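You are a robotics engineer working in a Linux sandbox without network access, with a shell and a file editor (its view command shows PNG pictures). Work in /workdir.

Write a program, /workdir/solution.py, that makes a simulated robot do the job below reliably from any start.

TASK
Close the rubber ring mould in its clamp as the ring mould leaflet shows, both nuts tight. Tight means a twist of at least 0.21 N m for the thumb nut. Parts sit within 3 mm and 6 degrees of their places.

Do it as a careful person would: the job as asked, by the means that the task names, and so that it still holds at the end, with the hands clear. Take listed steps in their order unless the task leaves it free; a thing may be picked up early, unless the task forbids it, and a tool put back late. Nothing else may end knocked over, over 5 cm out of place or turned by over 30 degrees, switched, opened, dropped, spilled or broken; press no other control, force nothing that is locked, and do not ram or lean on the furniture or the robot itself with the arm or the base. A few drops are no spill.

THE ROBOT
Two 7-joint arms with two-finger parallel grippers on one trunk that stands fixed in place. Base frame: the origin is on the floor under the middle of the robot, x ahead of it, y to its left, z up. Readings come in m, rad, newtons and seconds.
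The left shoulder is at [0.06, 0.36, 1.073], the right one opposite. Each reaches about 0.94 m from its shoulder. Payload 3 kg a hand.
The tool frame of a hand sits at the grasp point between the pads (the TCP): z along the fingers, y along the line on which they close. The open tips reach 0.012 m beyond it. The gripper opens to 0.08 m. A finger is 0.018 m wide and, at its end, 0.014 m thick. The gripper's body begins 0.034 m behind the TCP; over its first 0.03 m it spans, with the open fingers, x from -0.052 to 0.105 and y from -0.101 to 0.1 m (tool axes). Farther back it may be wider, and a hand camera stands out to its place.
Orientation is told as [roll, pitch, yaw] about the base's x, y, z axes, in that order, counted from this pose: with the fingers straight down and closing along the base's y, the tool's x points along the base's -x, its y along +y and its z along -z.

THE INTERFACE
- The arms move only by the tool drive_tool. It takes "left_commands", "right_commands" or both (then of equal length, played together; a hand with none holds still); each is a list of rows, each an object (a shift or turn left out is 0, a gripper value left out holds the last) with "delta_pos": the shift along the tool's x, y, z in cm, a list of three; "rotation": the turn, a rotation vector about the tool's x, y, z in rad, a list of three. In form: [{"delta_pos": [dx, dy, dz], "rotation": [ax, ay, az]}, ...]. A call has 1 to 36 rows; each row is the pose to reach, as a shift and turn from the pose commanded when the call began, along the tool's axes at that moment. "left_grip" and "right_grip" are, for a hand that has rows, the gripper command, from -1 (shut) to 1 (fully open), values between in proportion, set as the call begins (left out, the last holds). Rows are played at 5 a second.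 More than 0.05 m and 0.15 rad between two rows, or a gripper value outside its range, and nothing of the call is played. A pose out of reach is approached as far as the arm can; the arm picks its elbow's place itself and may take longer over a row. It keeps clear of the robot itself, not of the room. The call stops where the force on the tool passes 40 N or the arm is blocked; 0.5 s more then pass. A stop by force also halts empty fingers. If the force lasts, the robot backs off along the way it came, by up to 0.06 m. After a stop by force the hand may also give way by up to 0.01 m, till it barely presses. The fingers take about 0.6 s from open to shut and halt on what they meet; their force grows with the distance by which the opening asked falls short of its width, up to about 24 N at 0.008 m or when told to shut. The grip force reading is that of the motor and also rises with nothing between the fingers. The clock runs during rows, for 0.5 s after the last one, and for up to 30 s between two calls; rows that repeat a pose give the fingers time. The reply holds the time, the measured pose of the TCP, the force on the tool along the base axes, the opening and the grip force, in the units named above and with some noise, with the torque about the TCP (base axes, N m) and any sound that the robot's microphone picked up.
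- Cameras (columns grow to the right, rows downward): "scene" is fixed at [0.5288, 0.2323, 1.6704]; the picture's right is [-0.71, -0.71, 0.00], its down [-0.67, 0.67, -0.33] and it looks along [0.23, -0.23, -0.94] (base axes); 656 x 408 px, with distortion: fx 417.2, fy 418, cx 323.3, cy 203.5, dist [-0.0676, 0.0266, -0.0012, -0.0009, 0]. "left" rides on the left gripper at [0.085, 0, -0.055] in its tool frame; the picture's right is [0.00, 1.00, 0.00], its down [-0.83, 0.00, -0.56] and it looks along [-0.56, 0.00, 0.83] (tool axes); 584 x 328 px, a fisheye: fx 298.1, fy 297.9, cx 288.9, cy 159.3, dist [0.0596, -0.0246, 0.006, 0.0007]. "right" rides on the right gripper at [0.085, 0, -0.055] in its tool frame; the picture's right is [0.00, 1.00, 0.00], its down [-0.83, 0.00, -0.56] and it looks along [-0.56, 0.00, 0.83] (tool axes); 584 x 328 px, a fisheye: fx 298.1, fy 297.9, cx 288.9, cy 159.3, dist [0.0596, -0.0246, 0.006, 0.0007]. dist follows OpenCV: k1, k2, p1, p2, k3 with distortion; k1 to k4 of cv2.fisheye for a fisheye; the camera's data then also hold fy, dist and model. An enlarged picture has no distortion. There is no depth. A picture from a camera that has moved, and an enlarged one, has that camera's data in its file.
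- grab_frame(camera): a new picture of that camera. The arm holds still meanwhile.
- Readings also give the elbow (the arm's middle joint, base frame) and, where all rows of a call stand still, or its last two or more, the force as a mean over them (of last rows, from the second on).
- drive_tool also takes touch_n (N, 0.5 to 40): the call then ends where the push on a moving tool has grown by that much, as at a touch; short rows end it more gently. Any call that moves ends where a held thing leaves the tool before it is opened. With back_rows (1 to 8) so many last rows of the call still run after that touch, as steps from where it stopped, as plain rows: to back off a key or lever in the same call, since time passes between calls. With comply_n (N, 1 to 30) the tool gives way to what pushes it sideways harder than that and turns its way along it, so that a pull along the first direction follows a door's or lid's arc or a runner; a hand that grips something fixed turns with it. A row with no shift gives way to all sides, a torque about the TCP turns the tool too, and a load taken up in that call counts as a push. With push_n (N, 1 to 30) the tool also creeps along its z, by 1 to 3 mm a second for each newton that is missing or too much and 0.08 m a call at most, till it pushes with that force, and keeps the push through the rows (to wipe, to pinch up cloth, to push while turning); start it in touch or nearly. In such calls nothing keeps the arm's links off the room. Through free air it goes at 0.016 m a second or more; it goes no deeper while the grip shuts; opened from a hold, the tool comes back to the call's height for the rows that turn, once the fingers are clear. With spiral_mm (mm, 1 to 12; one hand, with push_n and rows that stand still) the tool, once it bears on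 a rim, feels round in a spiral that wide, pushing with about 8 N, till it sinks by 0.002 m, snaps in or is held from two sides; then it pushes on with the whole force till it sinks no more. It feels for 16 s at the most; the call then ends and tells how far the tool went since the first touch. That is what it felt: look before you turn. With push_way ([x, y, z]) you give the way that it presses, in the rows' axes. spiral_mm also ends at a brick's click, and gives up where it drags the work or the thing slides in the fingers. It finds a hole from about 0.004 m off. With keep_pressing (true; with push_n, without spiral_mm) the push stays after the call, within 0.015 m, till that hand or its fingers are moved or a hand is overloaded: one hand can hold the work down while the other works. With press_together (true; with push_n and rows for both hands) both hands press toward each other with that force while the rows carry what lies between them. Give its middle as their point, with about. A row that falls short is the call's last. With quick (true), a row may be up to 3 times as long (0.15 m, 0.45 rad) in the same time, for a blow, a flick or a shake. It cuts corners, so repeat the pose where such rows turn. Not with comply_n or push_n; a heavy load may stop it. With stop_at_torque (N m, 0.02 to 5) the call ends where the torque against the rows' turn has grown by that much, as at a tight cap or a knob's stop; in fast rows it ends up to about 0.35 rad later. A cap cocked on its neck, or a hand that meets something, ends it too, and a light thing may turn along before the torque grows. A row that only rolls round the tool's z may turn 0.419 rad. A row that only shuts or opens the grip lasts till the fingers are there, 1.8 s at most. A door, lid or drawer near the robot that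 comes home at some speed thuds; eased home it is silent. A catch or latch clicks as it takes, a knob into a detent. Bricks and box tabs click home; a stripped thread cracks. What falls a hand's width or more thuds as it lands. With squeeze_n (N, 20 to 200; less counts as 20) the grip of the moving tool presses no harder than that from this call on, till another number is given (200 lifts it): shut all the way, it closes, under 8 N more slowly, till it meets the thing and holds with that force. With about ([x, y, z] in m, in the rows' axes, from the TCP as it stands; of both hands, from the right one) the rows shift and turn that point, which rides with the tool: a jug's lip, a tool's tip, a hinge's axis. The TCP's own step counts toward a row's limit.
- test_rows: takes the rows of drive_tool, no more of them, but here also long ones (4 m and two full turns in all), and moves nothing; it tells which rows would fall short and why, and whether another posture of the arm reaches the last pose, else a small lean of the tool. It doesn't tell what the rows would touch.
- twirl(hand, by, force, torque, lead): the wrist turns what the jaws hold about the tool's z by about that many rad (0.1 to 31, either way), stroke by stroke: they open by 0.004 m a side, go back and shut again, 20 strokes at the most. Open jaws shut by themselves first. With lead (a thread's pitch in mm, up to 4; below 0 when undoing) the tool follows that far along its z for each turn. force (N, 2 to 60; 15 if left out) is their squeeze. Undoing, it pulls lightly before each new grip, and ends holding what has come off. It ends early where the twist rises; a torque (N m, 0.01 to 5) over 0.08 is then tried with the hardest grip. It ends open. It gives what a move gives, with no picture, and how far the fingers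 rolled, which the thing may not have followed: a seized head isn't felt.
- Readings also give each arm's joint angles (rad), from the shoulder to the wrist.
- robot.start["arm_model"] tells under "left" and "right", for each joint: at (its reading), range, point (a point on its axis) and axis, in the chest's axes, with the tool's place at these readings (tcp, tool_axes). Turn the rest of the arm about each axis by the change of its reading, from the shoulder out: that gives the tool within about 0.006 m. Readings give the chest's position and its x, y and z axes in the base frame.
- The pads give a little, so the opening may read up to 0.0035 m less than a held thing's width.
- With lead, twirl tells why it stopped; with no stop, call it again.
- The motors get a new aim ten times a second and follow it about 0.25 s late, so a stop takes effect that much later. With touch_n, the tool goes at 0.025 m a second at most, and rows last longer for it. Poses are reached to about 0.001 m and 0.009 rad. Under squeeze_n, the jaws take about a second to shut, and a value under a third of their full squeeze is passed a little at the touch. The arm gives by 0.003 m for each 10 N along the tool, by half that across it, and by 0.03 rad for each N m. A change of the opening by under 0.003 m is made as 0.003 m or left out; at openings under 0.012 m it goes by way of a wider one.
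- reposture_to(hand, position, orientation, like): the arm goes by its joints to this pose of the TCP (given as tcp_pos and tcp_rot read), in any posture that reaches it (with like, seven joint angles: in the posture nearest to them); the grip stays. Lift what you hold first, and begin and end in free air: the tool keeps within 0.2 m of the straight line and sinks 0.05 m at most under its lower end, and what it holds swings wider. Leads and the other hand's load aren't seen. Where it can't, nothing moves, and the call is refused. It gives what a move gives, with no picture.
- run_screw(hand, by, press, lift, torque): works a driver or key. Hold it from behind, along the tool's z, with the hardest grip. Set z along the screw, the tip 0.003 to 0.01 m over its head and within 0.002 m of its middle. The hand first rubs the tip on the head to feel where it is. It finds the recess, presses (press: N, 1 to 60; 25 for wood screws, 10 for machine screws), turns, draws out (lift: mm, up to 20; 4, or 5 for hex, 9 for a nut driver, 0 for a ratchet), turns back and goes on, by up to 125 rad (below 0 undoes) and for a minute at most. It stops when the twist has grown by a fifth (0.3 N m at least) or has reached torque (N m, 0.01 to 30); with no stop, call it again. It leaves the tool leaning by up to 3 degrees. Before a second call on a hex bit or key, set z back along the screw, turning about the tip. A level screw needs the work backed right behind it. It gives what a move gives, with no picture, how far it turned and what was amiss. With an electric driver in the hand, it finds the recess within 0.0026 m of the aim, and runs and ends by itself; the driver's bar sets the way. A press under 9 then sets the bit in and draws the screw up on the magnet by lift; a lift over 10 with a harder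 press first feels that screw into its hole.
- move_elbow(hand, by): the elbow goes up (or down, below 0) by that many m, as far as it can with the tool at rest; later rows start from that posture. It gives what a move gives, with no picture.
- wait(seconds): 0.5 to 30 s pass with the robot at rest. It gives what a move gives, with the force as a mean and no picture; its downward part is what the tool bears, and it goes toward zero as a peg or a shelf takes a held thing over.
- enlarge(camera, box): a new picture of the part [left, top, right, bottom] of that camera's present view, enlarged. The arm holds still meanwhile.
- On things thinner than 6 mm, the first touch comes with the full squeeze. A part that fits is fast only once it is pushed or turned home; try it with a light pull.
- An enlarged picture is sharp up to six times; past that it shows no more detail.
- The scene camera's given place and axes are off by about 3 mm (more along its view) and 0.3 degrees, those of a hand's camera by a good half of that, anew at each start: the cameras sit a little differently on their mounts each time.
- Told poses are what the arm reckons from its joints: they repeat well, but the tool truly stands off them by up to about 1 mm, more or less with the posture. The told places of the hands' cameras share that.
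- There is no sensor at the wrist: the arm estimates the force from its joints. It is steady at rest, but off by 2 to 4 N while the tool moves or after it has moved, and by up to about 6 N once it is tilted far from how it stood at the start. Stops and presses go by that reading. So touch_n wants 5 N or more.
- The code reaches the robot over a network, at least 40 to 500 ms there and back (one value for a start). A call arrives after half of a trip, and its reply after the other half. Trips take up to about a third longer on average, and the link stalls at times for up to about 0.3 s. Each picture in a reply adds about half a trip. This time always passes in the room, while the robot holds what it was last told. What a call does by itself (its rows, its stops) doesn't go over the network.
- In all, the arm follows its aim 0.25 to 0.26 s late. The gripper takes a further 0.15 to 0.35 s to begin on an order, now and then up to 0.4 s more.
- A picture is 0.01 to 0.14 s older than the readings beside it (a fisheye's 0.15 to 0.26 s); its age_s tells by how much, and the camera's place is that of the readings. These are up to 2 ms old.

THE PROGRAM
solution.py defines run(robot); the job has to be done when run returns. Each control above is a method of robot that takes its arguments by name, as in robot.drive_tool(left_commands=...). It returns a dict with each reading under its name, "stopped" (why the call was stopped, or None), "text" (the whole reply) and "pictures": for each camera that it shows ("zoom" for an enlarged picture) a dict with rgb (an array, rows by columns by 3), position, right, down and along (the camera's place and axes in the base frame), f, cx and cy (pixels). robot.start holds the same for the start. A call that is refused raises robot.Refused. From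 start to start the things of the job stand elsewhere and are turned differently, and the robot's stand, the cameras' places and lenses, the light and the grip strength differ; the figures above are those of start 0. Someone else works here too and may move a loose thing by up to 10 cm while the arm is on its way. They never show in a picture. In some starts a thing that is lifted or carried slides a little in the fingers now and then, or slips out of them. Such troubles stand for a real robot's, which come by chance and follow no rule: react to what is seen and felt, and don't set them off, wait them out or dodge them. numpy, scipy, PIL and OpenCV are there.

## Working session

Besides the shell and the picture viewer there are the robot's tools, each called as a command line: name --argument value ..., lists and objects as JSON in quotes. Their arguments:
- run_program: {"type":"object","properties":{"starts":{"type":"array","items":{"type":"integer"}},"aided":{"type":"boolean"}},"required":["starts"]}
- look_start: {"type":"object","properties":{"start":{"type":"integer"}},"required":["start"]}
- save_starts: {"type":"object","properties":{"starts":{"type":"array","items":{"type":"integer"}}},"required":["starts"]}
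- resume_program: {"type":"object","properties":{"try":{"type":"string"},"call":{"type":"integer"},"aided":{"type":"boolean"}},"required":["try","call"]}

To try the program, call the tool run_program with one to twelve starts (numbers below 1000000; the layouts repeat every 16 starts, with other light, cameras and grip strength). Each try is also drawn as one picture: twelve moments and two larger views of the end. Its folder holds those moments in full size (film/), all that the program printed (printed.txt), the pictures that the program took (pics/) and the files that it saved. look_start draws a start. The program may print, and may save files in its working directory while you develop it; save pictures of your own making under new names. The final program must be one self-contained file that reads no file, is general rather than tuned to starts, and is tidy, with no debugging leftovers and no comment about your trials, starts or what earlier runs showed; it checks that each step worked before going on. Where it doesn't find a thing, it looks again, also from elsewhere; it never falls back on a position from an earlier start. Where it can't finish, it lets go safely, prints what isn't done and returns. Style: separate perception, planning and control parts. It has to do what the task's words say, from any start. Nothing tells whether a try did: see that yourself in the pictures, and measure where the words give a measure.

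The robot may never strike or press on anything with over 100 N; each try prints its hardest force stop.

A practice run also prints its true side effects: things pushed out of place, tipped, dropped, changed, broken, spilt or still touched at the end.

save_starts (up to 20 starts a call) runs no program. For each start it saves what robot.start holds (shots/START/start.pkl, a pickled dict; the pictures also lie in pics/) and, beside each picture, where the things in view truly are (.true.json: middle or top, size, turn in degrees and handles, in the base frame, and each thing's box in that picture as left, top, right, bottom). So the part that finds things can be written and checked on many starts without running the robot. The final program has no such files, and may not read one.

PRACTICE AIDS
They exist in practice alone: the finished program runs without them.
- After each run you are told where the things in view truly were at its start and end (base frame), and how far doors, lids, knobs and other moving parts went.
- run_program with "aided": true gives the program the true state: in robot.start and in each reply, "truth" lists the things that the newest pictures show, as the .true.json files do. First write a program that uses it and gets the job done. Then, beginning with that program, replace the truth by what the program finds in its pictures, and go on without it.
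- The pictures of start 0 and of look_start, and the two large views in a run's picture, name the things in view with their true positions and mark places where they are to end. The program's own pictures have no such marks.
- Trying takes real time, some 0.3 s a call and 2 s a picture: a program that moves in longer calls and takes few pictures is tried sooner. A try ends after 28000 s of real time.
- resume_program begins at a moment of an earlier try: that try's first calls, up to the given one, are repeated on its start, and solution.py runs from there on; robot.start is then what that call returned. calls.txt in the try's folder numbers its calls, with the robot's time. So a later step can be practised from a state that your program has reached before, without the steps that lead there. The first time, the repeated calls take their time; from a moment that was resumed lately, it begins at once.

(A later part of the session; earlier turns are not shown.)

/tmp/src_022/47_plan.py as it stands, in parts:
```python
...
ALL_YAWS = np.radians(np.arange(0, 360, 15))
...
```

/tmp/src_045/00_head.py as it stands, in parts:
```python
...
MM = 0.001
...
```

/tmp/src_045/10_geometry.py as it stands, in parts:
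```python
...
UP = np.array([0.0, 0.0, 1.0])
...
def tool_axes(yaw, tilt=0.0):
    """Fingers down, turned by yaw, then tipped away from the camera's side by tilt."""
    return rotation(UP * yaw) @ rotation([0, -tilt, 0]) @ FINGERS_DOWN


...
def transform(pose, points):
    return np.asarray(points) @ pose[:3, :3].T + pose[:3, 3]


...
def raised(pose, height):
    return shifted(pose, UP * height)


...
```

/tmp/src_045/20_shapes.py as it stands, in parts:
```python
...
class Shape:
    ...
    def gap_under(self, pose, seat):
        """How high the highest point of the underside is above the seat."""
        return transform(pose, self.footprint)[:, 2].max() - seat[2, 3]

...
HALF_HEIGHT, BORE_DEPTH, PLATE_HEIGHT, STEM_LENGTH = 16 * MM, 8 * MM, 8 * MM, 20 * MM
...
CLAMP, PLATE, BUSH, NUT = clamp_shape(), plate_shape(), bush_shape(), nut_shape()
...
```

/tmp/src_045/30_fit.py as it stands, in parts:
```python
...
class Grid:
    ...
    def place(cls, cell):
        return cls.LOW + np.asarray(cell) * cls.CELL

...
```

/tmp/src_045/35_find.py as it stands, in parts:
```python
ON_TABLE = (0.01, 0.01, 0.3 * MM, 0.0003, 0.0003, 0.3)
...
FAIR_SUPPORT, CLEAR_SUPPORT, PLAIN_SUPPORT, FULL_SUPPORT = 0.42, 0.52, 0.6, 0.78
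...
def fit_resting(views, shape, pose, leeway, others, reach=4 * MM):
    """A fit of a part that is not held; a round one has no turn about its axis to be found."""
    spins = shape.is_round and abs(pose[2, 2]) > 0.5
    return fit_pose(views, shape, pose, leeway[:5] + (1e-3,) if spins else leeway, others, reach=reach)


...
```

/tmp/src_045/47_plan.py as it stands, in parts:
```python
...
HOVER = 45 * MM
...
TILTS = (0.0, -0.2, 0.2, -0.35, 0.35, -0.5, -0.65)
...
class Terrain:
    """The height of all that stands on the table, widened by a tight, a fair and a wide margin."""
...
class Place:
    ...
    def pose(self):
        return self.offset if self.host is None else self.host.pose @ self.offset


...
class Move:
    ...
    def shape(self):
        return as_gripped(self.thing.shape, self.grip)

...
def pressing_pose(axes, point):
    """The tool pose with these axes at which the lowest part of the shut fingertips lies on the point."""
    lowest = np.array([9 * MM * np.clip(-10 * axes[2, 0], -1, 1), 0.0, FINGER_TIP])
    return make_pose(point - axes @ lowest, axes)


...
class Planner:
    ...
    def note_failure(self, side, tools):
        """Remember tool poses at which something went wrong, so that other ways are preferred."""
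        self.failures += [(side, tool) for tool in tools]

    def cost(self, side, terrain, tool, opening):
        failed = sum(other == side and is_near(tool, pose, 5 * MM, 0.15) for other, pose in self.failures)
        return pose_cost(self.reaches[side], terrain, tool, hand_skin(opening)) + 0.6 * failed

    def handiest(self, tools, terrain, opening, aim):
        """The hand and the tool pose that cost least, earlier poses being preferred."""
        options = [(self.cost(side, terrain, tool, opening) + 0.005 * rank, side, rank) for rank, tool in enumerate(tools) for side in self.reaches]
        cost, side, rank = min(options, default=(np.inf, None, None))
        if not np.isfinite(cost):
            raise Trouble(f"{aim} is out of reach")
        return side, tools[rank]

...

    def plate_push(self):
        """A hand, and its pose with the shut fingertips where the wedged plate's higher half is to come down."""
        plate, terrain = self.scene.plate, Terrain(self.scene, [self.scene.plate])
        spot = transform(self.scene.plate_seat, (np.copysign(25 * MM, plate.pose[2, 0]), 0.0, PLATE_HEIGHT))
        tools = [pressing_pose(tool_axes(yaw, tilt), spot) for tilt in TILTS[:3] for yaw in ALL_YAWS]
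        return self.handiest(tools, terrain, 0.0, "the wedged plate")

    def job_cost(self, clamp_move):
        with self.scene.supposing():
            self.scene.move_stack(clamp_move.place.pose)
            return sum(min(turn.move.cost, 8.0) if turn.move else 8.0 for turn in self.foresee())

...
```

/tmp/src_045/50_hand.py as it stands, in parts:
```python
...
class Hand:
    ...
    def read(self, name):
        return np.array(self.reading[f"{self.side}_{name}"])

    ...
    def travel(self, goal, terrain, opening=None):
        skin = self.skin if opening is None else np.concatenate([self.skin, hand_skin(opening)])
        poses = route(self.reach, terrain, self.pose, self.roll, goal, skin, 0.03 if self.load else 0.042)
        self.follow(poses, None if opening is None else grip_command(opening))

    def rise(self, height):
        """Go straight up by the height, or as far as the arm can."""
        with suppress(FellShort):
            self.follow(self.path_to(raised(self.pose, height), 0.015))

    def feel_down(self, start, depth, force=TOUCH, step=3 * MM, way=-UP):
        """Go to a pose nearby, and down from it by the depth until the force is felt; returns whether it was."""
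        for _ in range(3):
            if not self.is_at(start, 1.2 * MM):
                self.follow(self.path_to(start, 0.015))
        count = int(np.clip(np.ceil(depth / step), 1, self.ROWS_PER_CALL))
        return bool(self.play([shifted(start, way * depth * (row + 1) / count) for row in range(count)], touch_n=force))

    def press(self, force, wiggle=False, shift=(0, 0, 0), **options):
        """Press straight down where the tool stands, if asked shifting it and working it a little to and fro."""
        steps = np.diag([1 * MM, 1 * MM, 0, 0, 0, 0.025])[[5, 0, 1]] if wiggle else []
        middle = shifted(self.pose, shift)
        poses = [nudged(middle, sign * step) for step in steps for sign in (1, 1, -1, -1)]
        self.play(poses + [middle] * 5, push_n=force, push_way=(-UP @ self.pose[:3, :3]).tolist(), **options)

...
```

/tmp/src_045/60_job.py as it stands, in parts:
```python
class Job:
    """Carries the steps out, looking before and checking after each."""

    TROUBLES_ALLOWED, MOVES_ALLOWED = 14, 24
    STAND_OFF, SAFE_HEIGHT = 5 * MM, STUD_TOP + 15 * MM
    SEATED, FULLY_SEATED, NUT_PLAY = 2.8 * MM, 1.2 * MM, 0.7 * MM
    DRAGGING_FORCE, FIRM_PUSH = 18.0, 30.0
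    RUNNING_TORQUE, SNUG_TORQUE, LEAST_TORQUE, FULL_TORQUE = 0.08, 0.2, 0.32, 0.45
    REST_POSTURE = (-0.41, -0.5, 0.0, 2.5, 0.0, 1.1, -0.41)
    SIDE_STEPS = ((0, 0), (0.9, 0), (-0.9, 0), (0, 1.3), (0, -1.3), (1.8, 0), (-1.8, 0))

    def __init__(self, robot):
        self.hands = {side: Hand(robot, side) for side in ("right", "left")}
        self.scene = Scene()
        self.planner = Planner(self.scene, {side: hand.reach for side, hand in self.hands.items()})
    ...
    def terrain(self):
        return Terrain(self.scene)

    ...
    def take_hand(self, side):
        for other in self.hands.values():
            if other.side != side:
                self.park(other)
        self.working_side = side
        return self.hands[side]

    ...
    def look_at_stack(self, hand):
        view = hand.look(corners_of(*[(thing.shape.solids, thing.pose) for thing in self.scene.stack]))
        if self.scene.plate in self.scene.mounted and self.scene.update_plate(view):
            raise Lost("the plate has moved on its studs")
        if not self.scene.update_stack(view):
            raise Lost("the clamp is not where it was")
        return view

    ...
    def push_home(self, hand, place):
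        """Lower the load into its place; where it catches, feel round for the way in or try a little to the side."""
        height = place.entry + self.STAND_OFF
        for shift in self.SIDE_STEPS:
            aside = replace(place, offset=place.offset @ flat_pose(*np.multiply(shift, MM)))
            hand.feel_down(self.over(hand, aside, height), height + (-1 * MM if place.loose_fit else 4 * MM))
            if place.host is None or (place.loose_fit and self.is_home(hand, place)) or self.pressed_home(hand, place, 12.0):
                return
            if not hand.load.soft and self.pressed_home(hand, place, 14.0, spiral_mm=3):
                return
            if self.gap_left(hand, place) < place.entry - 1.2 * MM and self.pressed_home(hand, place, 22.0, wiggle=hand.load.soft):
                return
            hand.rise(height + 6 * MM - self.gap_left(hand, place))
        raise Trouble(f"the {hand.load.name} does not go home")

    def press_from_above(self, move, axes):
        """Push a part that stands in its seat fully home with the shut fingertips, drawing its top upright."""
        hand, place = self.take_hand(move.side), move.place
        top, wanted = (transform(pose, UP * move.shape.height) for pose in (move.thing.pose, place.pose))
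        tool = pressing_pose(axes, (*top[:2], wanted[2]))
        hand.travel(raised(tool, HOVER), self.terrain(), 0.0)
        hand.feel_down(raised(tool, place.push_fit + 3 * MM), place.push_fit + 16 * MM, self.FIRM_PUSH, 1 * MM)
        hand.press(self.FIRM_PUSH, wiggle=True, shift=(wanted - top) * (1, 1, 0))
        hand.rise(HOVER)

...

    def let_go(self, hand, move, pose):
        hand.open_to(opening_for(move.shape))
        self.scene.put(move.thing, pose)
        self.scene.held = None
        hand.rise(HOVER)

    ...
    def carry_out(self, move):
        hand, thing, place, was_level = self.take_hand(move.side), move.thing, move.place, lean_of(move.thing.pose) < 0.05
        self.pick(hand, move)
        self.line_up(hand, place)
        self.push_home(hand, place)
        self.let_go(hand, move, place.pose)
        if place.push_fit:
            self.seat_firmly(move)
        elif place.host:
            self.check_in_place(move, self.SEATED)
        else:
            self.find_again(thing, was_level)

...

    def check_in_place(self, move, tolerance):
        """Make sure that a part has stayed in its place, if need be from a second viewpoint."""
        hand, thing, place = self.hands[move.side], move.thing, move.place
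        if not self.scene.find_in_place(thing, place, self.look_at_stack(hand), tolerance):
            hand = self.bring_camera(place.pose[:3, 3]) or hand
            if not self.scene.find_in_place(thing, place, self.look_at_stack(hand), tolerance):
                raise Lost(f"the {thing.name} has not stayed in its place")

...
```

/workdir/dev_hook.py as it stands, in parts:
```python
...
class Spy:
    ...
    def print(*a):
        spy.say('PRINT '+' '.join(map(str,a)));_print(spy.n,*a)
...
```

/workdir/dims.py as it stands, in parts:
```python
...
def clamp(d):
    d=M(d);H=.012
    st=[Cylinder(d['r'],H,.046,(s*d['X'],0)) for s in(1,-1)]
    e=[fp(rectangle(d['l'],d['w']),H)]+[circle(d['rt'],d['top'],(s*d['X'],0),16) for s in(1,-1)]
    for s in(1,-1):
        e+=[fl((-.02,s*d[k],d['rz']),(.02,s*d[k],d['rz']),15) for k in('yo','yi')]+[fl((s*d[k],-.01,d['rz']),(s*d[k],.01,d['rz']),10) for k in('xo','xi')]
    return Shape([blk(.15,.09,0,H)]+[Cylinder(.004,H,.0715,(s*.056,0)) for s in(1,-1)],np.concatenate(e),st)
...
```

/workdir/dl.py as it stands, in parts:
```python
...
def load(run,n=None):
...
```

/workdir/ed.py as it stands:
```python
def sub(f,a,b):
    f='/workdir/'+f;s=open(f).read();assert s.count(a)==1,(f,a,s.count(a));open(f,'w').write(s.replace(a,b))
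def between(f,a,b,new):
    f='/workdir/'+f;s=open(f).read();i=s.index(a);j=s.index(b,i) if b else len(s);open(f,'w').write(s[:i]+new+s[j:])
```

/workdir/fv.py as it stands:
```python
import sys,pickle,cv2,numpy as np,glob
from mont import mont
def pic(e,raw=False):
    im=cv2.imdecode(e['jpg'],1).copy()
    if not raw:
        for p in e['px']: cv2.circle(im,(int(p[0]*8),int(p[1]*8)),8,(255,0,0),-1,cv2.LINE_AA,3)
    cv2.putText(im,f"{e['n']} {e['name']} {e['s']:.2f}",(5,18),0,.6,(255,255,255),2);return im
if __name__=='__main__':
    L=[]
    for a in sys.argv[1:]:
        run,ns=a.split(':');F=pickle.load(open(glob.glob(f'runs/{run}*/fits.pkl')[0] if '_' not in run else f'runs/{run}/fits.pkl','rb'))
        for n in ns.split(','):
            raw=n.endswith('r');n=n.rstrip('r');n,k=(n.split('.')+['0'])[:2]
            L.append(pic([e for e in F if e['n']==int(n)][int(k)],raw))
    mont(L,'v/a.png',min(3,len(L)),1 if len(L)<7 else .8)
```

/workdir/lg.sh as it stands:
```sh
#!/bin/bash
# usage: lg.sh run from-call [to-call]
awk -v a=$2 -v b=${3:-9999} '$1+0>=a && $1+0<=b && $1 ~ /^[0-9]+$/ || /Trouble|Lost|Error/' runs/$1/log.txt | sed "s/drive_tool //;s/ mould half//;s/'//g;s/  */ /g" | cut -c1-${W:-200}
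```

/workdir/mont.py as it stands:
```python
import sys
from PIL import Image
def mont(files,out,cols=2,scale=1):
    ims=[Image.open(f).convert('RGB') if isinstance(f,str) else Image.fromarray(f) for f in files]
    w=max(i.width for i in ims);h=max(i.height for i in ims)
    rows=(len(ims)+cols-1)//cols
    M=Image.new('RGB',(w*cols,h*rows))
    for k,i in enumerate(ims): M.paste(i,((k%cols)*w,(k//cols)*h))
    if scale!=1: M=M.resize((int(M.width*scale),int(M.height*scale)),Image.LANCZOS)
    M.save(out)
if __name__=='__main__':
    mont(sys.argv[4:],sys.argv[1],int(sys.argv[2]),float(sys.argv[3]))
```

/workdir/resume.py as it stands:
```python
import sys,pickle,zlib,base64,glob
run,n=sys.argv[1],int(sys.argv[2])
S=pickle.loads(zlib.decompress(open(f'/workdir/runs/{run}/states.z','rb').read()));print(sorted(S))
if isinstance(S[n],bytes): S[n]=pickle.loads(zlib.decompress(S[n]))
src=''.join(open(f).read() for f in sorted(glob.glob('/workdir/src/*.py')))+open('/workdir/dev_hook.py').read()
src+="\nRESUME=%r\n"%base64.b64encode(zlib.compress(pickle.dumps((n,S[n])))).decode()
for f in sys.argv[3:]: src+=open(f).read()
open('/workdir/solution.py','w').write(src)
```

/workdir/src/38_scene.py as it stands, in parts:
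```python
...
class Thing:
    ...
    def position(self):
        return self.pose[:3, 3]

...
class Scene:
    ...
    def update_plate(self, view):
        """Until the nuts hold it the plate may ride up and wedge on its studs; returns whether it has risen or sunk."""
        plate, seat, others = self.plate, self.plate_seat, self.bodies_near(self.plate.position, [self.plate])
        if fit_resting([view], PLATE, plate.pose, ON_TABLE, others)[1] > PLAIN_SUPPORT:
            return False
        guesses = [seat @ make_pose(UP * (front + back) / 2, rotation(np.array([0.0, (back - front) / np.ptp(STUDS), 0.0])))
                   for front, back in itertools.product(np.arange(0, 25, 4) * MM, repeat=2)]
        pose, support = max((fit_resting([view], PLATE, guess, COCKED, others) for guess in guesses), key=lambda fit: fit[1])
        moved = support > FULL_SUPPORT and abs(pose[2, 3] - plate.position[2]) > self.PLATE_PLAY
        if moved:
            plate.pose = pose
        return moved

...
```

```bash
cd /workdir && W=190 ./lg.sh 045_start111 300 330 | grep -v "fit clamp\|fit pink\|fit pressure\|fit yellow" ; sed -n 1,200p src/35_find.py
```

```text
300 1108 r n=21 {right_grip: 1.0} p=[ 380. -500.1 1072.9] F=[0. 2.1 0.4] Mz=0.14 w=80.0/0 j3=0.42 j7=-0.66 ez=1.36 | 
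301 1110 reposture_to r n=0 {hand: right, position: [0.3801, -0.5, 1.0729], orientation: [0.0, 0.0, 0.0], like: [-0.41, -0.5, 0.0, 2.5, 0.0, 1.1, -0.41]} p=[ 379.9 -499.9 1072.6] F=[-0.2 1.1
302 1117 l n=31 {left_grip: -0.4} p=[874.5 99.7 820.6] F=[-1.3 0.1 0.6] Mz=0.20 w=23.6/0 j3=0.26 j7=-2.43 ez=1.12 | 
303 1117 fit sprue bush v1 sup=0.87 d=[-1. 0.7 -0.3] r=[ 0. -0. 0.] 
304 1119 l n=4 {} p=[875.1 101. 794.4] F=[-1.2 -0.4 -0.1] Mz=0.06 w=23.6/0 j3=0.25 j7=-2.43 ez=1.09 | 
305 1122 l n=7 {touch_n: 7.0} p=[875. 101.1 776.3] F=[-1.1 -0.5 0.7] Mz=0.00 w=23.6/0 j3=0.25 j7=-2.44 ez=1.08 | 
306 1123 l n=1 {left_grip: -1.0} p=[874.9 101.1 776.1] F=[-1.2 -0.5 0.7] Mz=0.01 w=14.6/42 j3=0.25 j7=-2.44 ez=1.08 | 
306 1123 line_up 
307 1125 l n=4 {} p=[874.5 101.1 791.1] F=[-1.4 -0.3 -1.4] Mz=0.12 w=14.6/42 j3=0.25 j7=-2.43 ez=1.09 | 
308 1130 l n=18 {} p=[722.6 -63.1 857.5] F=[-1.5 -1.4 1.2] Mz=0.18 w=14.6/42 j3=0.29 j7=-2.29 ez=1.22 | 
310 1132 l n=7 {} p=[780.7 -80.3 842.8] F=[-1.6 -0.5 0.7] Mz=0.16 w=14.6/42 j3=0.35 j7=-2.46 ez=1.14 | 
311 1132 fit sprue bush v1 sup=0.88 d=[-0. 0.2 0.4] r=[ 1.2 -0.2 -0.5] 
311 1132 MEAS slid=[-0. 0.2 0.4] off=[ 0.1 0.9 35.3] r=[ 1.4 -0.2 -0.5]
311 1132 push_home 
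312 1134 l n=3 {} p=[780.6 -81. 832.4] F=[-0.3 -0.3 -1.4] Mz=0.18 w=14.6/42 j3=0.35 j7=-2.46 ez=1.14 | 
313 1136 l n=10 {touch_n: 7.0} p=[781.2 -80.4 818.3] F=[-0.8 0.3 3. ] Mz=0.19 w=14.6/41 j3=0.34 j7=-2.45 ez=1.13 | stopped in row 7 (left hand): TOUCH
314 1138 l n=5 {push_n: 12.0} p=[781.6 -80. 815.2] F=[ 1.8 -0.7 6.1] Mz=0.18 w=14.6/42 j3=0.33 j7=-2.44 ez=1.13 | 
315 1138 fit sprue bush v1 sup=0.99 d=[-1. 0.1 0.2] r=[0.3 2.2 0.1] 
315 1138 MEAS slid=[-1. 0.1 0.2] off=[ 0.1 -0.3 8. ] r=[-0. 1.9 -0.4]
315 1138 let_go 
316 1142 l n=12 {left_grip: -0.54} p=[781.7 -79.8 814.7] F=[-1.2 0.2 -0.9] Mz=0.22 w=18.6/0 j3=0.33 j7=-2.44 ez=1.13 | 
317 1144 l n=1 {left_grip: -0.4} p=[781.7 -79.9 814.7] F=[-1.2 0.1 -0.8] Mz=0.22 w=23.6/0 j3=0.33 j7=-2.44 ez=1.13 | 
318 1146 l n=8 {} p=[781.1 -80.7 854.1] F=[-1.5 0.6 -0.7] Mz=0.11 w=23.6/0 j3=0.36 j7=-2.46 ez=1.15 | 
319 1148 l n=3 {} p=[781.8 -79.4 859.7] F=[-0.9 -0.9 0.1] Mz=0.17 w=23.6/0 j3=0.36 j7=-2.45 ez=1.16 | 
319 1148 press_from_above 
320 1149 l n=3 {left_grip: -1.0} p=[782.2 -81. 865.4] F=[-0.3 0.8 1.1] Mz=0.05 w=0.0/32 j3=0.36 j7=-2.46 ez=1.16 | 
321 1151 l n=7 {} p=[782.5 -80. 832.6] F=[-0.2 0.1 0.6] Mz=0.05 w=0.0/33 j3=0.34 j7=-2.45 ez=1.14 | 
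322 1157 l n=25 {touch_n: 30.0} p=[783.4 -81.1 824.2] F=[-6.6 3.1 24.4] Mz=0.20 w=0.0/33 j3=0.33 j7=-2.44 ez=1.13 | 
323 1161 l n=17 {push_n: 30.0} p=[783.5 -81. 822.7] F=[-9. 5.9 30.5] Mz=0.12 w=0.0/32 j3=0.33 j7=-2.44 ez=1.13 | 
324 1164 l n=8 {} p=[782.1 -80.4 846.7] F=[-1.7 -0.4 0.1] Mz=0.20 w=0.0/33 j3=0.35 j7=-2.45 ez=1.15 | 
325 1165 l n=3 {} p=[784.3 -80.6 868.5] F=[-0.7 -0.1 -0.2] Mz=-0.06 w=0.0/32 j3=0.36 j7=-2.45 ez=1.16 | 
326 1165 fit sprue bush v1 sup=0.96 d=[ 0.4 -0. 0.1] r=[-0. 0. -0.] 
326 1165 fit sprue bush v1 sup=0.96 d=[ 0.4 -0.1 -2.2] r=[-0. 0. -0.] 
326 1165 fit sprue bush v1 sup=0.95 d=[ 0.5 -0.1 -4.6] r=[-0. 0. -0.] 
326 1165 fit sprue bush v1 sup=0.95 d=[ 0.5 -0.1 -6.8] r=[-0. 0. -0.] 
326 1165 fit sprue bush v1 sup=0.58 d=[ 0.6 -0.1 -2.4] r=[-0. 0. 0.] 
326 1165 fit sprue bush v1 sup=0.57 d=[0.4 0. 1.1] r=[ 0. 0. -0.] 
326 1165 fit sprue bush v1 sup=0.57 d=[ 0.5 -0. -0.9] r=[-0. 0. -0.] 
326 1165 fit sprue bush v1 sup=0.54 d=[-0.1 0.1 2.1] r=[-0. -0. 0.] 
326 1165 fit sprue bush v1 sup=0.54 d=[0.1 0.1 0.2] r=[-0. -0. 0.] 
326 1165 INPLACE sprue bush True mounted=True [(0.1, 0, 0.96), (0.3, 0, 0.96), (20.2, 0, 0.54)]
326 1165 withdraw 
327 1174 l n=33 {left_grip: 1.0} p=[ 378.4 498.3 1073.5] F=[-0.3 -1.2 1. ] Mz=0.18 w=80.0/0 j3=0.15 j7=-0.50 ez=1.37 | 
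327 1174 PRINT The mould is closed and both nuts are tight.
ON_TABLE = (0.01, 0.01, 0.3 * MM, 0.0003, 0.0003, 0.3)
ANY_HEIGHT = (0.01, 0.01, 0.01, 0.002, 0.002, 0.3)
IN_STACK = (1 * MM, 1 * MM, 0.1 * MM, 0.0003, 0.0003, 0.02)
ON_STUD = (0.1 * MM, 0.1 * MM, 3 * MM, 0.0003, 0.0003, 0.3)
IN_SEAT = (0.3 * MM, 0.3 * MM, 2 * MM, 0.0003, 0.0003, 0.02)
COCKED = (3 * MM, 3 * MM, 3 * MM, 0.1, 0.1, 0.1)
ASTRAY = (0.01, 0.01, 0.01, 0.3, 0.3, 0.3)
IN_FINGERS = (1 * MM, 0.3 * MM, 2 * MM, 0.002, 0.03, 0.003)
FAIR_SUPPORT, CLEAR_SUPPORT, PLAIN_SUPPORT, FULL_SUPPORT = 0.42, 0.52, 0.6, 0.78


def levelled(pose):
    return flat_pose(*pose[:3, 3], yaw_of(pose))


def fit_resting(views, shape, pose, leeway, others, reach=4 * MM):
    """A fit of a part that is not held; a round one has no turn about its axis to be found."""
    spins = shape.is_round and abs(pose[2, 2]) > 0.5
    return fit_pose(views, shape, pose, leeway[:5] + (1e-3,) if spins else leeway, others, reach=reach)


def likeliest(fits):
    """The best of some fits; the first is the one expected, and gives way only to a clearly better one."""
    expected, *others = fits
    return max([(expected, expected[1] + 0.08)] + [(fit, fit[1]) for fit in others], key=lambda entry: entry[1])[0]


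def level_or_cocked(view, shape, fit, others):
    """The fit, unless it is poor and the part is plainly seen to lie cocked there, with one side up on something."""
    if fit[1] > FULL_SUPPORT:
        return fit
    cocked = fit_resting([view], shape, fit[0], COCKED, others)
    return likeliest([fit, cocked]) if cocked[1] > FULL_SUPPORT else fit


def hull_slice(views, masks, z):
    """The cells at height z that the views, bar one in five, show inside their masks; NaN where none looks."""
    layers = np.sort([view.from_above(mask, z) for view, mask in zip(views, masks)], 0)
    return np.take_along_axis(layers, np.isfinite(layers).sum(0, keepdims=True) // 5, 0)[0]


def table_height(views):
    """Roughly the height at which the views agree best on where the table's top shows."""
    def discord(z):
        layers = [view.from_above(view.colours["table"], z) for view in views]
        shared = np.isfinite(layers).sum(0) > 1
        most, least = np.fmax.reduce(layers)[shared], np.fmin.reduce(layers)[shared]
        return (most - least).sum() / max(most.sum(), 1.0) if most.sum() > 2000 else 1.0

    rough = min(np.arange(0.56, 0.92, 0.02), key=discord)
    return min(rough + np.arange(-16, 17, 4) * MM, key=discord) - 4 * MM


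def table_top(bare):
    """The map's cells that lie on the table: the smallest rectangle round all that is seen bare."""
    top = np.zeros(Grid.SHAPE, np.uint8)
    cells = np.argwhere(ndimage.binary_opening(bare, iterations=8))[:, ::-1].astype(np.int32)
    if len(cells):
        cv2.fillConvexPoly(top, cv2.boxPoints(cv2.minAreaRect(cells)).round().astype(np.int32), 1)
    return top > 0


def wide_parts(mask):
    """The parts of a map's mask that are wider than any part of the mould."""
    return Grid.depth_inside(Grid.depth_inside(mask) <= 0.06) < 0.06


def peaks_of(scores, least, spacing):
    """The cells at which a map's scores peak, the highest first and one to a ridge."""
    ridges, count = ndimage.label((scores > least) & (scores > ndimage.maximum_filter(scores, int(spacing / Grid.CELL)) - 1e-4), np.ones((3, 3)))
    return sorted(ndimage.maximum_position(scores, ridges, range(1, count + 1)), key=lambda cell: -scores[cell])


def outline_template(shape, yaw):
    """Weights that add up the cells inside the outline and take off those in a band around it."""
    corners = shape.outline @ rotation(UP * yaw)[:2, :2].T
    half = int(np.abs(corners).max() / Grid.CELL) + 4
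    inside = np.zeros((8 * (2 * half + 1),) * 2, np.uint8)
    cv2.fillConvexPoly(inside, np.rint(8 * (corners[:, ::-1] / Grid.CELL + half) + 3.5).astype(np.int32), 1)
    band = (cv2.distanceTransform(1 - inside, cv2.DIST_L2, 3) < 20) & (inside == 0)
    inside, band = (cv2.resize(part.astype(np.float32), None, fx=1 / 8, fy=1 / 8, interpolation=cv2.INTER_AREA)
                    for part in (inside, band))
    return inside / inside.sum() - band / band.sum()


def outline_matches(views, shape, table, allowed, colours):
    """Poses at which the shape's outline stands out in its colours, the best first, with their scores."""
    shoulder = max(shape.waist, shape.height - 6 * MM)
    evidence = hull_slice(views, [np.any([view.colours[name] for name in colours], 0) for view in views], table + shoulder)
    if shape.waist < shape.height:
        evidence = np.fmin(evidence, hull_slice(views, [~view.colours["table"] for view in views], table + shape.waist))
    evidence = np.nan_to_num(evidence, nan=0.4)
    yaws = np.arange(0, np.pi, np.radians(5)) if shape.period >= np.pi else [0.0]
    best, best_yaw = np.zeros(Grid.SHAPE, np.float32), np.zeros(Grid.SHAPE, np.float32)
    for yaw in yaws:
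        scores = cv2.filter2D(evidence, -1, outline_template(shape, yaw)) * allowed
        best_yaw[scores > best] = yaw
        best = np.maximum(best, scores)
    return [(flat_pose(*Grid.place(cell), table, best_yaw[cell]), float(best[cell])) for cell in peaks_of(best, 0.42, shape.width)[:8]]


def look_alike_turns(shape):
    """Turns that leave the outline as it is, or nearly, but not the part."""
    return {2 * np.pi: (0.0, np.pi), np.pi / 6: (0.0, np.pi / 12)}.get(shape.period, (0.0,))


def fit_any_way_round(view, shape, pose, others):
    fits = [fit_resting([view], shape, pose @ flat_pose(yaw=turn), ON_TABLE, others) for turn in look_alike_turns(shape)]
    return max(fits, key=lambda fit: fit[1])


def fit_held(view, shape, pose, axes, others):
    """Where a held part is, which may have slid or tipped between the fingers; axes are the tool's."""
    fits = []
    for tip, slide in itertools.product((0.0, 0.15, -0.15), (0, 3, 6, -3, 9, 12)):
        guess = nudged(pose, np.concatenate([-UP * slide * MM, axes[:, 1] * tip]))
        fits.append(fit_pose([view], shape, guess, IN_FINGERS, others, reach=2.5 * MM, axes=axes))
        if fits[-1][1] > FULL_SUPPORT:
            break
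    return likeliest(fits)


def fit_view_by_view(views, shape, pose, others):
    """The mean of the fits to each view alone, which bears cameras that disagree a little."""
    shown = [share_shown(view, shape, pose, others) for view in views]
    fits = [fit_resting([view], shape, pose, ON_TABLE, others) for view, share in zip(views, shown) if share > 0.6 * max(shown)]
    if not fits:
        return pose, 0.0
    weights = np.array([support for _, support in fits]) ** 3 + 1e-6
    step = np.average([pose_difference(fitted, pose) for fitted, _ in fits], 0, weights)
    return nudged(pose, step), float(np.mean([support for _, support in fits]))


def looks_hollow(views, top):
    """Whether a brass part's top has a dark middle, as the bush's funnel has."""
    middle = top + np.concatenate([circle(radius * MM, 0, count=12)[:, :3] for radius in (1, 2.5, 4)])
    rim = top + circle(6.5 * MM, 0, count=24)[:, :3]
    ratios = [np.percentile(view.sample(view.project(middle))[:, 0], 15) / np.median(view.sample(view.project(rim))[:, 0] + 1)
              for view in views if view.clear_of(middle, ()).all()]
    return bool(ratios) and np.median(ratios) < 0.8


def brass_top_agrees(views, shape, pose):
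    return not (shape.is_round and is_upright(pose)) or looks_hollow(views, transform(pose, UP * shape.height)) == (shape is BUSH)


def sightings(views, shape, table, allowed, others=(), colours=None):
    """Where the views show a part of this shape standing on the table: (merit, shape, pose), merit up to 1."""
    found = []
    for guess, score in outline_matches(views, shape, table, allowed, colours or [shape.colour]):
        fits = [fit_view_by_view(views, shape, guess @ flat_pose(yaw=turn), others) for turn in look_alike_turns(shape)]
        pose, support = max(fits, key=lambda fit: fit[1])
        if support > 0.45:
            found.append((support * np.sqrt(score) * (1 if brass_top_agrees(views, shape, pose) else 0.6), shape, pose))
    return found


def brass_spots(views, table, allowed):
    """Places on the table at which something small looks like brass, the likeliest first."""
    def share_of_views(z):
        layers = np.array([view.from_above(view.colours["gold"], z) for view in views])
        return np.nansum(layers, 0) / np.maximum(np.isfinite(layers).sum(0), 1)

    disc = outline_template(SLIM, 0.0)
    scores = np.max([cv2.filter2D(share_of_views(table + z * MM).astype(np.float32), -1, disc) for z in (12, 22, 33)], 0) * allowed
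    return [np.append(Grid.place(cell), table) for cell in peaks_of(scores, 0.25, 40 * MM)[:6]]


def silhouette_match(view, shape, pose, evidence):
    """Slide the part over the table to where its silhouette stands out best: (score, pose)."""
    def shrunk(image):
        return cv2.resize(image.astype(np.float32), None, fx=0.25, fy=0.25, interpolation=cv2.INTER_AREA)

    inside = shrunk(view.shadow_of([(shape.solids, pose)], 0.0))
    if inside.sum() < 9:
        return 0.0, pose
    reach = int(0.4 * np.sqrt(inside.sum())) | 1
    near = cv2.dilate(inside, cv2.getStructuringElement(cv2.MORPH_ELLIPSE, (reach + 2, reach + 2)))
    left, top, width, height = cv2.boundingRect((near > 0).astype(np.uint8))
    template = (inside / inside.sum() - (near - inside) / (near - inside).sum())[top:top + height, left:left + width]
    _, score, _, corner = cv2.minMaxLoc(cv2.matchTemplate(shrunk(evidence), template, cv2.TM_CCORR))
    middle = corners_of((shape.solids, pose)).mean(0)
    pixel = view.project(middle) + 4 * (np.array(corner) - (left, top))
    return score, shifted(pose, view.on_level(pixel, middle[2]) - middle)


def close_sightings(view, shape, spot, others):
    """Fits of a brass part near the spot, standing and in each of its rests: (pose, support)."""
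    evidence = (0.5 * view.colours["gold"] + 0.5 * ~view.colours["table"]) * (view.unblocked & ~view.shadow_of(others, 1.5 * MM))
    fits = []
    for rest in (np.eye(4), *shape.rests):
        yaws = ALL_YAWS if abs(rest[2, 2]) < 0.5 else (0.0,)
        matches = sorted((silhouette_match(view, shape, flat_pose(*spot, yaw) @ rest, evidence) for yaw in yaws), key=lambda match: -match[0])
        for _, guess in matches[:4]:
            score, guess = silhouette_match(view, shape, guess, evidence)
            if score > 0.3:
                fits.append(fit_resting([view], shape, guess, ON_TABLE, others))
    return fits
```

```bash
cd /workdir && ls runs/045_start111 runs/045_start111/film; cat runs/045_start111/printed.txt | tail -5; cat > /tmp/bl.py <<'E'
import glob,re,json,numpy as np,os
for f in sorted(glob.glob('runs/0[3-4]*/log.txt')):
    L=open(f).read().split('\n');on=False;out=[];tilt=0
    for l in L:
        if 'carry_out' in l:
            on='sprue' in l and 'host=pink' in l;ph=False
            if on: tilt=float(re.findall(r'[\d.]+',l.split('tilt=')[1].replace('float64',''))[-1])
        if on and 'press_from_above' in l: ph=True
        if on and 'MEAS' in l: last=re.search(r'off=\[(.*?)\]',l).group(1).split()[-1]
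        if on and 'let_go' in l: out.append('GO@'+last)
        if on and ph and 'push_n' in l:
            z=float(re.search(r'p=\[(.*?)\]',l).group(1).split()[2]);F=re.search(r'F=\[(.*?)\]',l).group(1).split()
            out.append(f'tilt {tilt} tip={z-12*np.cos(tilt)-9*np.sin(tilt):.1f} F={F}')
        if on and 'INPLACE' in l: out.append(l.split('mounted=')[1][:22])
    if out: print(f.split('/')[1],' '.join(out)[:220].replace("'",''))
E
python /tmp/bl.py
```

```text
runs/045_start111:
calls.txt
film
film.png
fits.pkl
log.txt
pics
printed.txt
solution.py
states.z

runs/045_start111/film:
00_0s.png
01_33s.png
02_74s.png
03_106s.png
04_155s.png
05_197s.png
06_277s.png
07_346s.png
08_538s.png
09_788s.png
10_1056s.png
11_1174s.png
278 Set back: the sprue bush is not where it was.
327 The mould is closed and both nuts are tight.
031_start66 GO@7.7 tilt 0.0 tip=804.8 F=[-5.6, 8.1, 30.1] True [(np.float64(-0.7
031_start67 GO@-0.4 tilt 0.0 tip=804.7 F=[-7.9, 6.2, 29.9] False [(np.float64(-0. True [(np.float64(-0.7
031_start68 GO@4.4 tilt 0.0 tip=804.9 F=[-7.7, 8.8, 29.6] True [(np.float64(-1.1
031_start71 GO@0.6 tilt 0.0 tip=804.5 F=[-10.6, 7.3, 31.3] True [(np.float64(-0.5
031_start73 False [(np.float64(0.0 GO@8.6 tilt 0.0 tip=804.3 F=[-9.3, 5.6, 31.7] True [(np.float64(0.0)
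031_start74 GO@5.9 tilt 0.0 tip=805.3 F=[-8.1, -1.3, 28.3] True [(np.float64(0.2)
031_start75 False [(np.float64(0.0 GO@7.7 tilt 0.0 tip=804.4 F=[-10.9, 8.4, 30.7] True [(np.float64(-0.9
031_start76 GO@7.6 tilt 0.0 tip=805.1 F=[-5.1, -1.4, 28.6] True [(np.float64(-0.7
031_start78 GO@-0. tilt 0.0 tip=805.2 F=[-7.9, -5.4, 30.8] True [(np.float64(-0.3
031_start80 GO@5. tilt 0.2 tip=805.1 F=[-8.9, -6.8, 30.2] True [(np.float64(-1.0
032_start72 GO@7. tilt 0.0 tip=804.3 F=[-9.7, -6.7, 30.7] True [(np.float64(-0.5
036_start81 GO@8.1 tilt 0.0 tip=808.0 F=[-8.4, -4.7, 29.8] False [(np.float64(3.3 False [(np.float64(3.1 False [(np.float64(3.0 False [(np.float64(3.0 False [(np.float64(3.0 False [(np.float64(3.0 False [(np.float64(2.9 False 
036_start82 GO@5.8 tilt 0.0 tip=804.8 F=[-6., 8.6, 30.] True [(np.float64(-0.3
036_start83 GO@6.3 tilt 0.0 tip=804.6 F=[-5.8, -5.1, 30.6] True [(np.float64(-0.6
036_start84 GO@7.5 tilt 0.0 tip=804.5 F=[-9.8, 0.9, 30.4] True [(np.float64(-0.1
036_start86 GO@0.9 tilt 0.35 tip=804.7 F=[-8.3, 8., 31.3] True [(np.float64(-0.6
036_start88 GO@6.5 tilt 0.0 tip=804.6 F=[-9.4, -6., 30.] True [(np.float64(0.1)
039_start82 False [(3.2, 0, 0.11), GO@6.6 tilt 0.0 tip=805.1 F=[-5.8, 6.6, 30.4] True [(-0.2, 0, 0.88),
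039_start88 False [(-2.8, 0, 0.46) GO@6.7 tilt 0.0 tip=804.9 F=[-6.8, 7.8, 30.8] True [(-0.4, 0, 0.97),
039_start91 False [(0.0, 0, 0.0),  False [(0.0, 0, 0.0),  False [(0.0, 0, 0.0),  False [(0.0, 0, 0.0),  False [(0.0, 0, 0.0),  False [(-3.1, 0, 0.03) False [(0.0, 0, 0.0),  False [(0.0, 0, 0.0),  False [(0.0, 0, 0.0),  False [(0.0, 
039_start92 False [(-1.6, 0, 0.3), GO@5.6 tilt 0.0 tip=804.5 F=[-11.6, -6.8, 28.9] True [(0.3, 0, 0.34), 
041_start108 GO@6.9 tilt 0.0 tip=805.2 F=[-9.8, -7.8, 29.8] True [(-0.5, 0, 0.92),
041_start93 GO@4.9 tilt 0.0 tip=804.9 F=[-8.7, 4.7, 28.5] True [(-0.5, 0, 0.96),
041_start94 GO@0. tilt 0.0 tip=804.9 F=[-10.5, 6.9, 31.4] True [(-1.4, 0, 0.97),
041_start96 GO@5.3 tilt 0.2 tip=806.3 F=[-3.1, -5.6, 29.2] True [(0.7, 0, 0.8), (
041_start97 GO@6.7 tilt 0.0 tip=804.7 F=[-12.2, -7., 30.5] True [(0.2, 0, 0.97), 
041_start98 GO@7.3 tilt 0.0 tip=805.2 F=[-11.4, 8.5, 31.2] True [(-0.9, 0, 0.95),
041_start99 GO@2.9 tilt 0.0 tip=804.4 F=[-6.5, 6.5, 28.9] True [(-0.6, 0, 1.0), 
043_start95 GO@8.5 tilt 0.5 tip=805.0 F=[-5.9, 5.8, 29.2] True [(-1.3, 0, 0.99),
044_start100 GO@5.9 tilt 0.0 tip=804.8 F=[-11., 3.6, 31.1] True [(-0.3, 0, 0.97),
044_start101 GO@-0.4 tilt 0.0 tip=805.8 F=[-10.2, 7.3, 29.4] True [(-0.4, 0, 0.98),
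044_start102 GO@6.9 tilt 0.5 tip=805.5 F=[1., 0.9, 3.] True [(-0.9, 0, 0.98),
044_start103 GO@0.2 tilt 0.0 tip=804.3 F=[-7.6, 3.7, 30.1] True [(-0.6, 0, 0.95),
044_start104 GO@6.7 tilt 0.0 tip=804.6 F=[-5.9, -5.2, 30.3] True [(0.5, 0, 0.98), 
044_start105 GO@6. tilt 0.0 tip=805.1 F=[-13.4, 6.8, 30.4] True [(-0.6, 0, 0.98),
044_start106 GO@7. tilt 0.0 tip=804.5 F=[-9.3, 6.4, 31.3] True [(-0.6, 0, 0.97),
044_start107 GO@1.6 tilt 0.0 tip=804.7 F=[-9.2, 9.2, 29.8] True [(-0.7, 0, 0.97),
045_start110 GO@0.7 tilt 0.0 tip=805.0 F=[-9.7, 8., 30.4] True [(-0.9, 0, 0.99),
045_start111 False [(0.6, 0, 0.11), GO@8. tilt 0.5 tip=807.9 F=[-9., 5.9, 30.5] True [(0.1, 0, 0.96), 
045_start112 GO@6.3 tilt 0.2 tip=807.2 F=[-5.3, -4.8, 30.5] False [(1.7, 0, 0.75), tilt 0.2 tip=805.9 F=[-3., -5.2, 29.4] True [(-0.3, 0, 0.96),
045_start113 GO@8. tilt 0.0 tip=804.8 F=[-7.6, -5.9, 29.7] True [(-0.6, 0, 0.97),
045_start114 GO@6.2 tilt 0.0 tip=804.5 F=[-7.5, 4.3, 30.4] True [(-0.2, 0, 0.99),
045_start115 GO@0.3 tilt 0.0 tip=805.3 F=[-7.7, 6.3, 30.8] True [(-1.0, 0, 0.98),
045_start124 GO@8.5 tilt 0.0 tip=804.6 F=[-10.9, -6.6, 29.6] True [(0.1, 0, 0.98), 
```

```bash
cd /workdir && python fv.py 045_start111:315,326,326r && python - <<'E'
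import cv2,glob
print(sorted(glob.glob('/workdir/runs/045_start111/*')))
E
```

```text
['/workdir/runs/045_start111/calls.txt', '/workdir/runs/045_start111/film', '/workdir/runs/045_start111/film.png', '/workdir/runs/045_start111/fits.pkl', '/workdir/runs/045_start111/log.txt', '/workdir/runs/045_start111/pics', '/workdir/runs/045_start111/printed.txt', '/workdir/runs/045_start111/solution.py', '/workdir/runs/045_start111/states.z']
```

View /workdir/v/a.png

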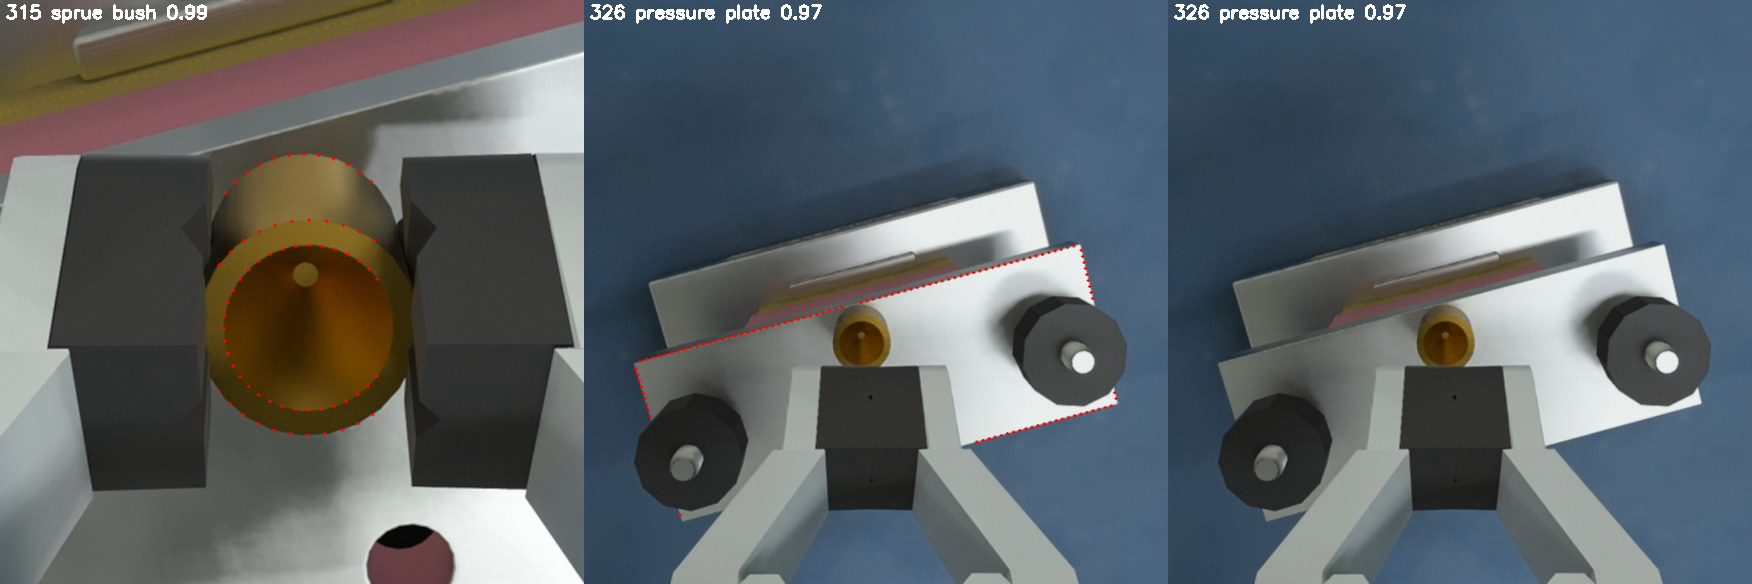

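```bash
cd /workdir && grep -n "ALL_YAWS =" src/*.py && python - <<'E'
from ed import *
sub('src/50_hand.py','''    def press(self, force, wiggle=False, shift=(0, 0, 0), **options):
        """Press straight down where the tool stands, if asked shifting it and working it a little to and fro."""
        steps = np.diag([1 * MM, 1 * MM, 0, 0, 0, 0.025])[[5, 0, 1]] if wiggle else []
''','''    def press(self, force, wiggle=0.0, shift=(0, 0, 0), **options):
        """Press straight down where the tool stands, if asked shifting it and working it so far to and fro."""
        steps = np.diag([wiggle, wiggle, 0, 0, 0, 0.025])[[5, 0, 1]] if wiggle else []
''')
sub('src/60_job.py','22.0, wiggle=hand.load.soft)','22.0, wiggle=hand.load.soft * MM)')
between('src/60_job.py','    def press_from_above(','    def let_go(','''    def hover_to_push(self, thing, spot):
        """Bring shut fingers above a spot of a mounted part; returns the hand and its pose with the tips on that spot."""
        side, tool = self.planner.push_at(thing, spot, self.working_side)
        hand = self.take_hand(side)
        hand.travel(raised(tool, HOVER), self.terrain(), 0.0)
        return hand, tool

    def press_from_above(self, thing, place, wiggle):
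        """Push a part that stands in its seat fully home, drawing its top upright; returns the gap that is felt to be left."""
        top, wanted = (transform(pose, UP * thing.shape.height) for pose in (thing.pose, place.pose))
        hand, tool = self.hover_to_push(thing, np.append(top[:2], wanted[2]))
        hand.feel_down(raised(tool, place.push_fit + 3 * MM), place.push_fit + 16 * MM, self.FIRM_PUSH, 1 * MM)
        hand.press(self.FIRM_PUSH, wiggle, (wanted - top) * (1, 1, 0))
        gap = hand.pose[2, 3] - tool[2, 3] + self.PAD_GIVE
        hand.rise(HOVER)
        return gap

    def seat_firmly(self, thing, place):
        """Press the part in until it both feels and looks to be home."""
        for tolerance, wiggle in ((self.FULLY_SEATED, 1 * MM), (self.FULLY_SEATED, 2 * MM), (self.SEATED, 3 * MM)):
            felt_home = self.press_from_above(thing, place, wiggle) < tolerance
            self.check_in_place(thing, place, tolerance)
            if thing in self.scene.mounted:
                if felt_home:
                    return
                self.scene.mounted.remove(thing)

    def level_plate(self):
        """Push the plate, which has wedged on its studs, back down; where it hangs on, work it to and fro."""
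        scene, plate = self.scene, self.scene.plate
        high_side = 25 * MM * np.clip(plate.pose[2, 0] / 0.05, -1, 1)
        hand, tool = self.hover_to_push(plate, transform(scene.plate_seat, (high_side, 0.0, PLATE_HEIGHT)))
        height = PLATE.gap_under(plate.pose, scene.plate_seat) + self.STAND_OFF
        hand.feel_down(raised(tool, height), height - 1 * MM, self.DRAGGING_FORCE, 1.5 * MM)
        if hand.pose[2, 3] - tool[2, 3] > scene.PLATE_PLAY:
            hand.press(self.LIGHT_PUSH, 2.5 * MM, (scene.clamp.position - plate.position) * (1, 1, 0))
        hand.rise(HOVER)
        self.planner.note_failure(hand.side, [tool])
        plate.pose, self.nuts_tight = scene.plate_seat, False
        self.look_at_stack(hand)

''')
sub('src/60_job.py','''            self.seat_firmly(move)
        elif place.host:
            self.check_in_place(move, self.SEATED)''','''            self.seat_firmly(thing, place)
        elif place.host:
            self.check_in_place(thing, place, self.SEATED)''')
sub('src/60_job.py','''    def check_in_place(self, move, tolerance):''','''    def check_in_place(self, thing, place, tolerance):''')
sub('src/60_job.py','''        hand, thing, place = self.hands[move.side], move.thing, move.place
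        if not self.scene.find''','''        hand = self.hands[self.working_side]
        if not self.scene.find''')
sub('src/60_job.py','''    SEATED, FULLY_SEATED, NUT_PLAY = 2.8 * MM, 1.2 * MM, 0.7 * MM
    DRAGGING_FORCE, FIRM_PUSH = 18.0, 30.0''','''    SEATED, FULLY_SEATED, NUT_PLAY, PAD_GIVE = 2.8 * MM, 1.2 * MM, 0.7 * MM, 0.8 * MM
    LIGHT_PUSH, DRAGGING_FORCE, FIRM_PUSH = 9.0, 18.0, 30.0''')
between('src/47_plan.py','    def plate_push(self)','    def job_cost','''    def push_at(self, thing, spot, favoured):
        """A hand, and its most upright pose with the shut fingertips on a spot of a mounted part."""
        tools = [pressing_pose(tool_axes(yaw, tilt), spot) for tilt in TILTS for yaw in ALL_YAWS]
        return self.handiest(tools, Terrain(self.scene, [thing]), 0.0, f"the {thing.name}", favoured)

''')
sub('src/47_plan.py','''    def handiest(self, tools, terrain, opening, aim):
        """The hand and the tool pose that cost least, earlier poses being preferred."""
        options = [(self.cost(side, terrain, tool, opening) + 0.005 * rank, side, rank) for rank, tool in enumerate(tools) for side in self.reaches]
''','''    def handiest(self, tools, terrain, opening, aim, favoured=None):
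        """The hand and the tool pose that cost least, earlier poses being preferred."""
        options = [(self.cost(side, terrain, tool, opening) + 0.005 * rank + 0.15 * (side != favoured), side, rank)
                   for rank, tool in enumerate(tools) for side in self.reaches]
''')
sub('src/38_scene.py','''        if fit_resting([view], PLATE, plate.pose, ON_TABLE, others)[1] > PLAIN_SUPPORT:
            return False
''','''        pose, support = fit_resting([view], PLATE, plate.pose, ON_TABLE, others)
        if support > PLAIN_SUPPORT and abs(pose[2, 3] - plate.position[2]) < self.PLATE_PLAY:
            return False
''')
E
grep -h "TABLE" runs/04[145]*/log.txt | awk '{print $NF}' | sort -n | tr '\n' ' '
python resume.py 045_start109 176
```

```text
src/10_geometry.py:7:ALL_YAWS = np.radians(np.arange(0, 360, 15))
740.1 740.2 740.2 740.2 740.2 740.3 740.3 740.3 740.3 740.3 740.4 740.5 740.5 740.5 740.6 740.6 740.6 740.7 740.7 740.7 740.8 740.8 740.9 741.3 [35, 47, 50, 64, 74, 86, 116, 135, 154, 176, 198, 206, 224, 238, 246, 265, 279, 287, 306, 320, 335, 348, 364, 377, 391, 407, 423, 436, 452, 465, 481, 496, 510, 524, 543, 552]
```

```bash
cd /workdir && sed -i 's/0.7 \* MM, 0.8 \* MM/0.7 * MM, 1.4 * MM/' src/60_job.py && python resume.py 045_start109 198 >/dev/null
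```

```text
(no output)
```

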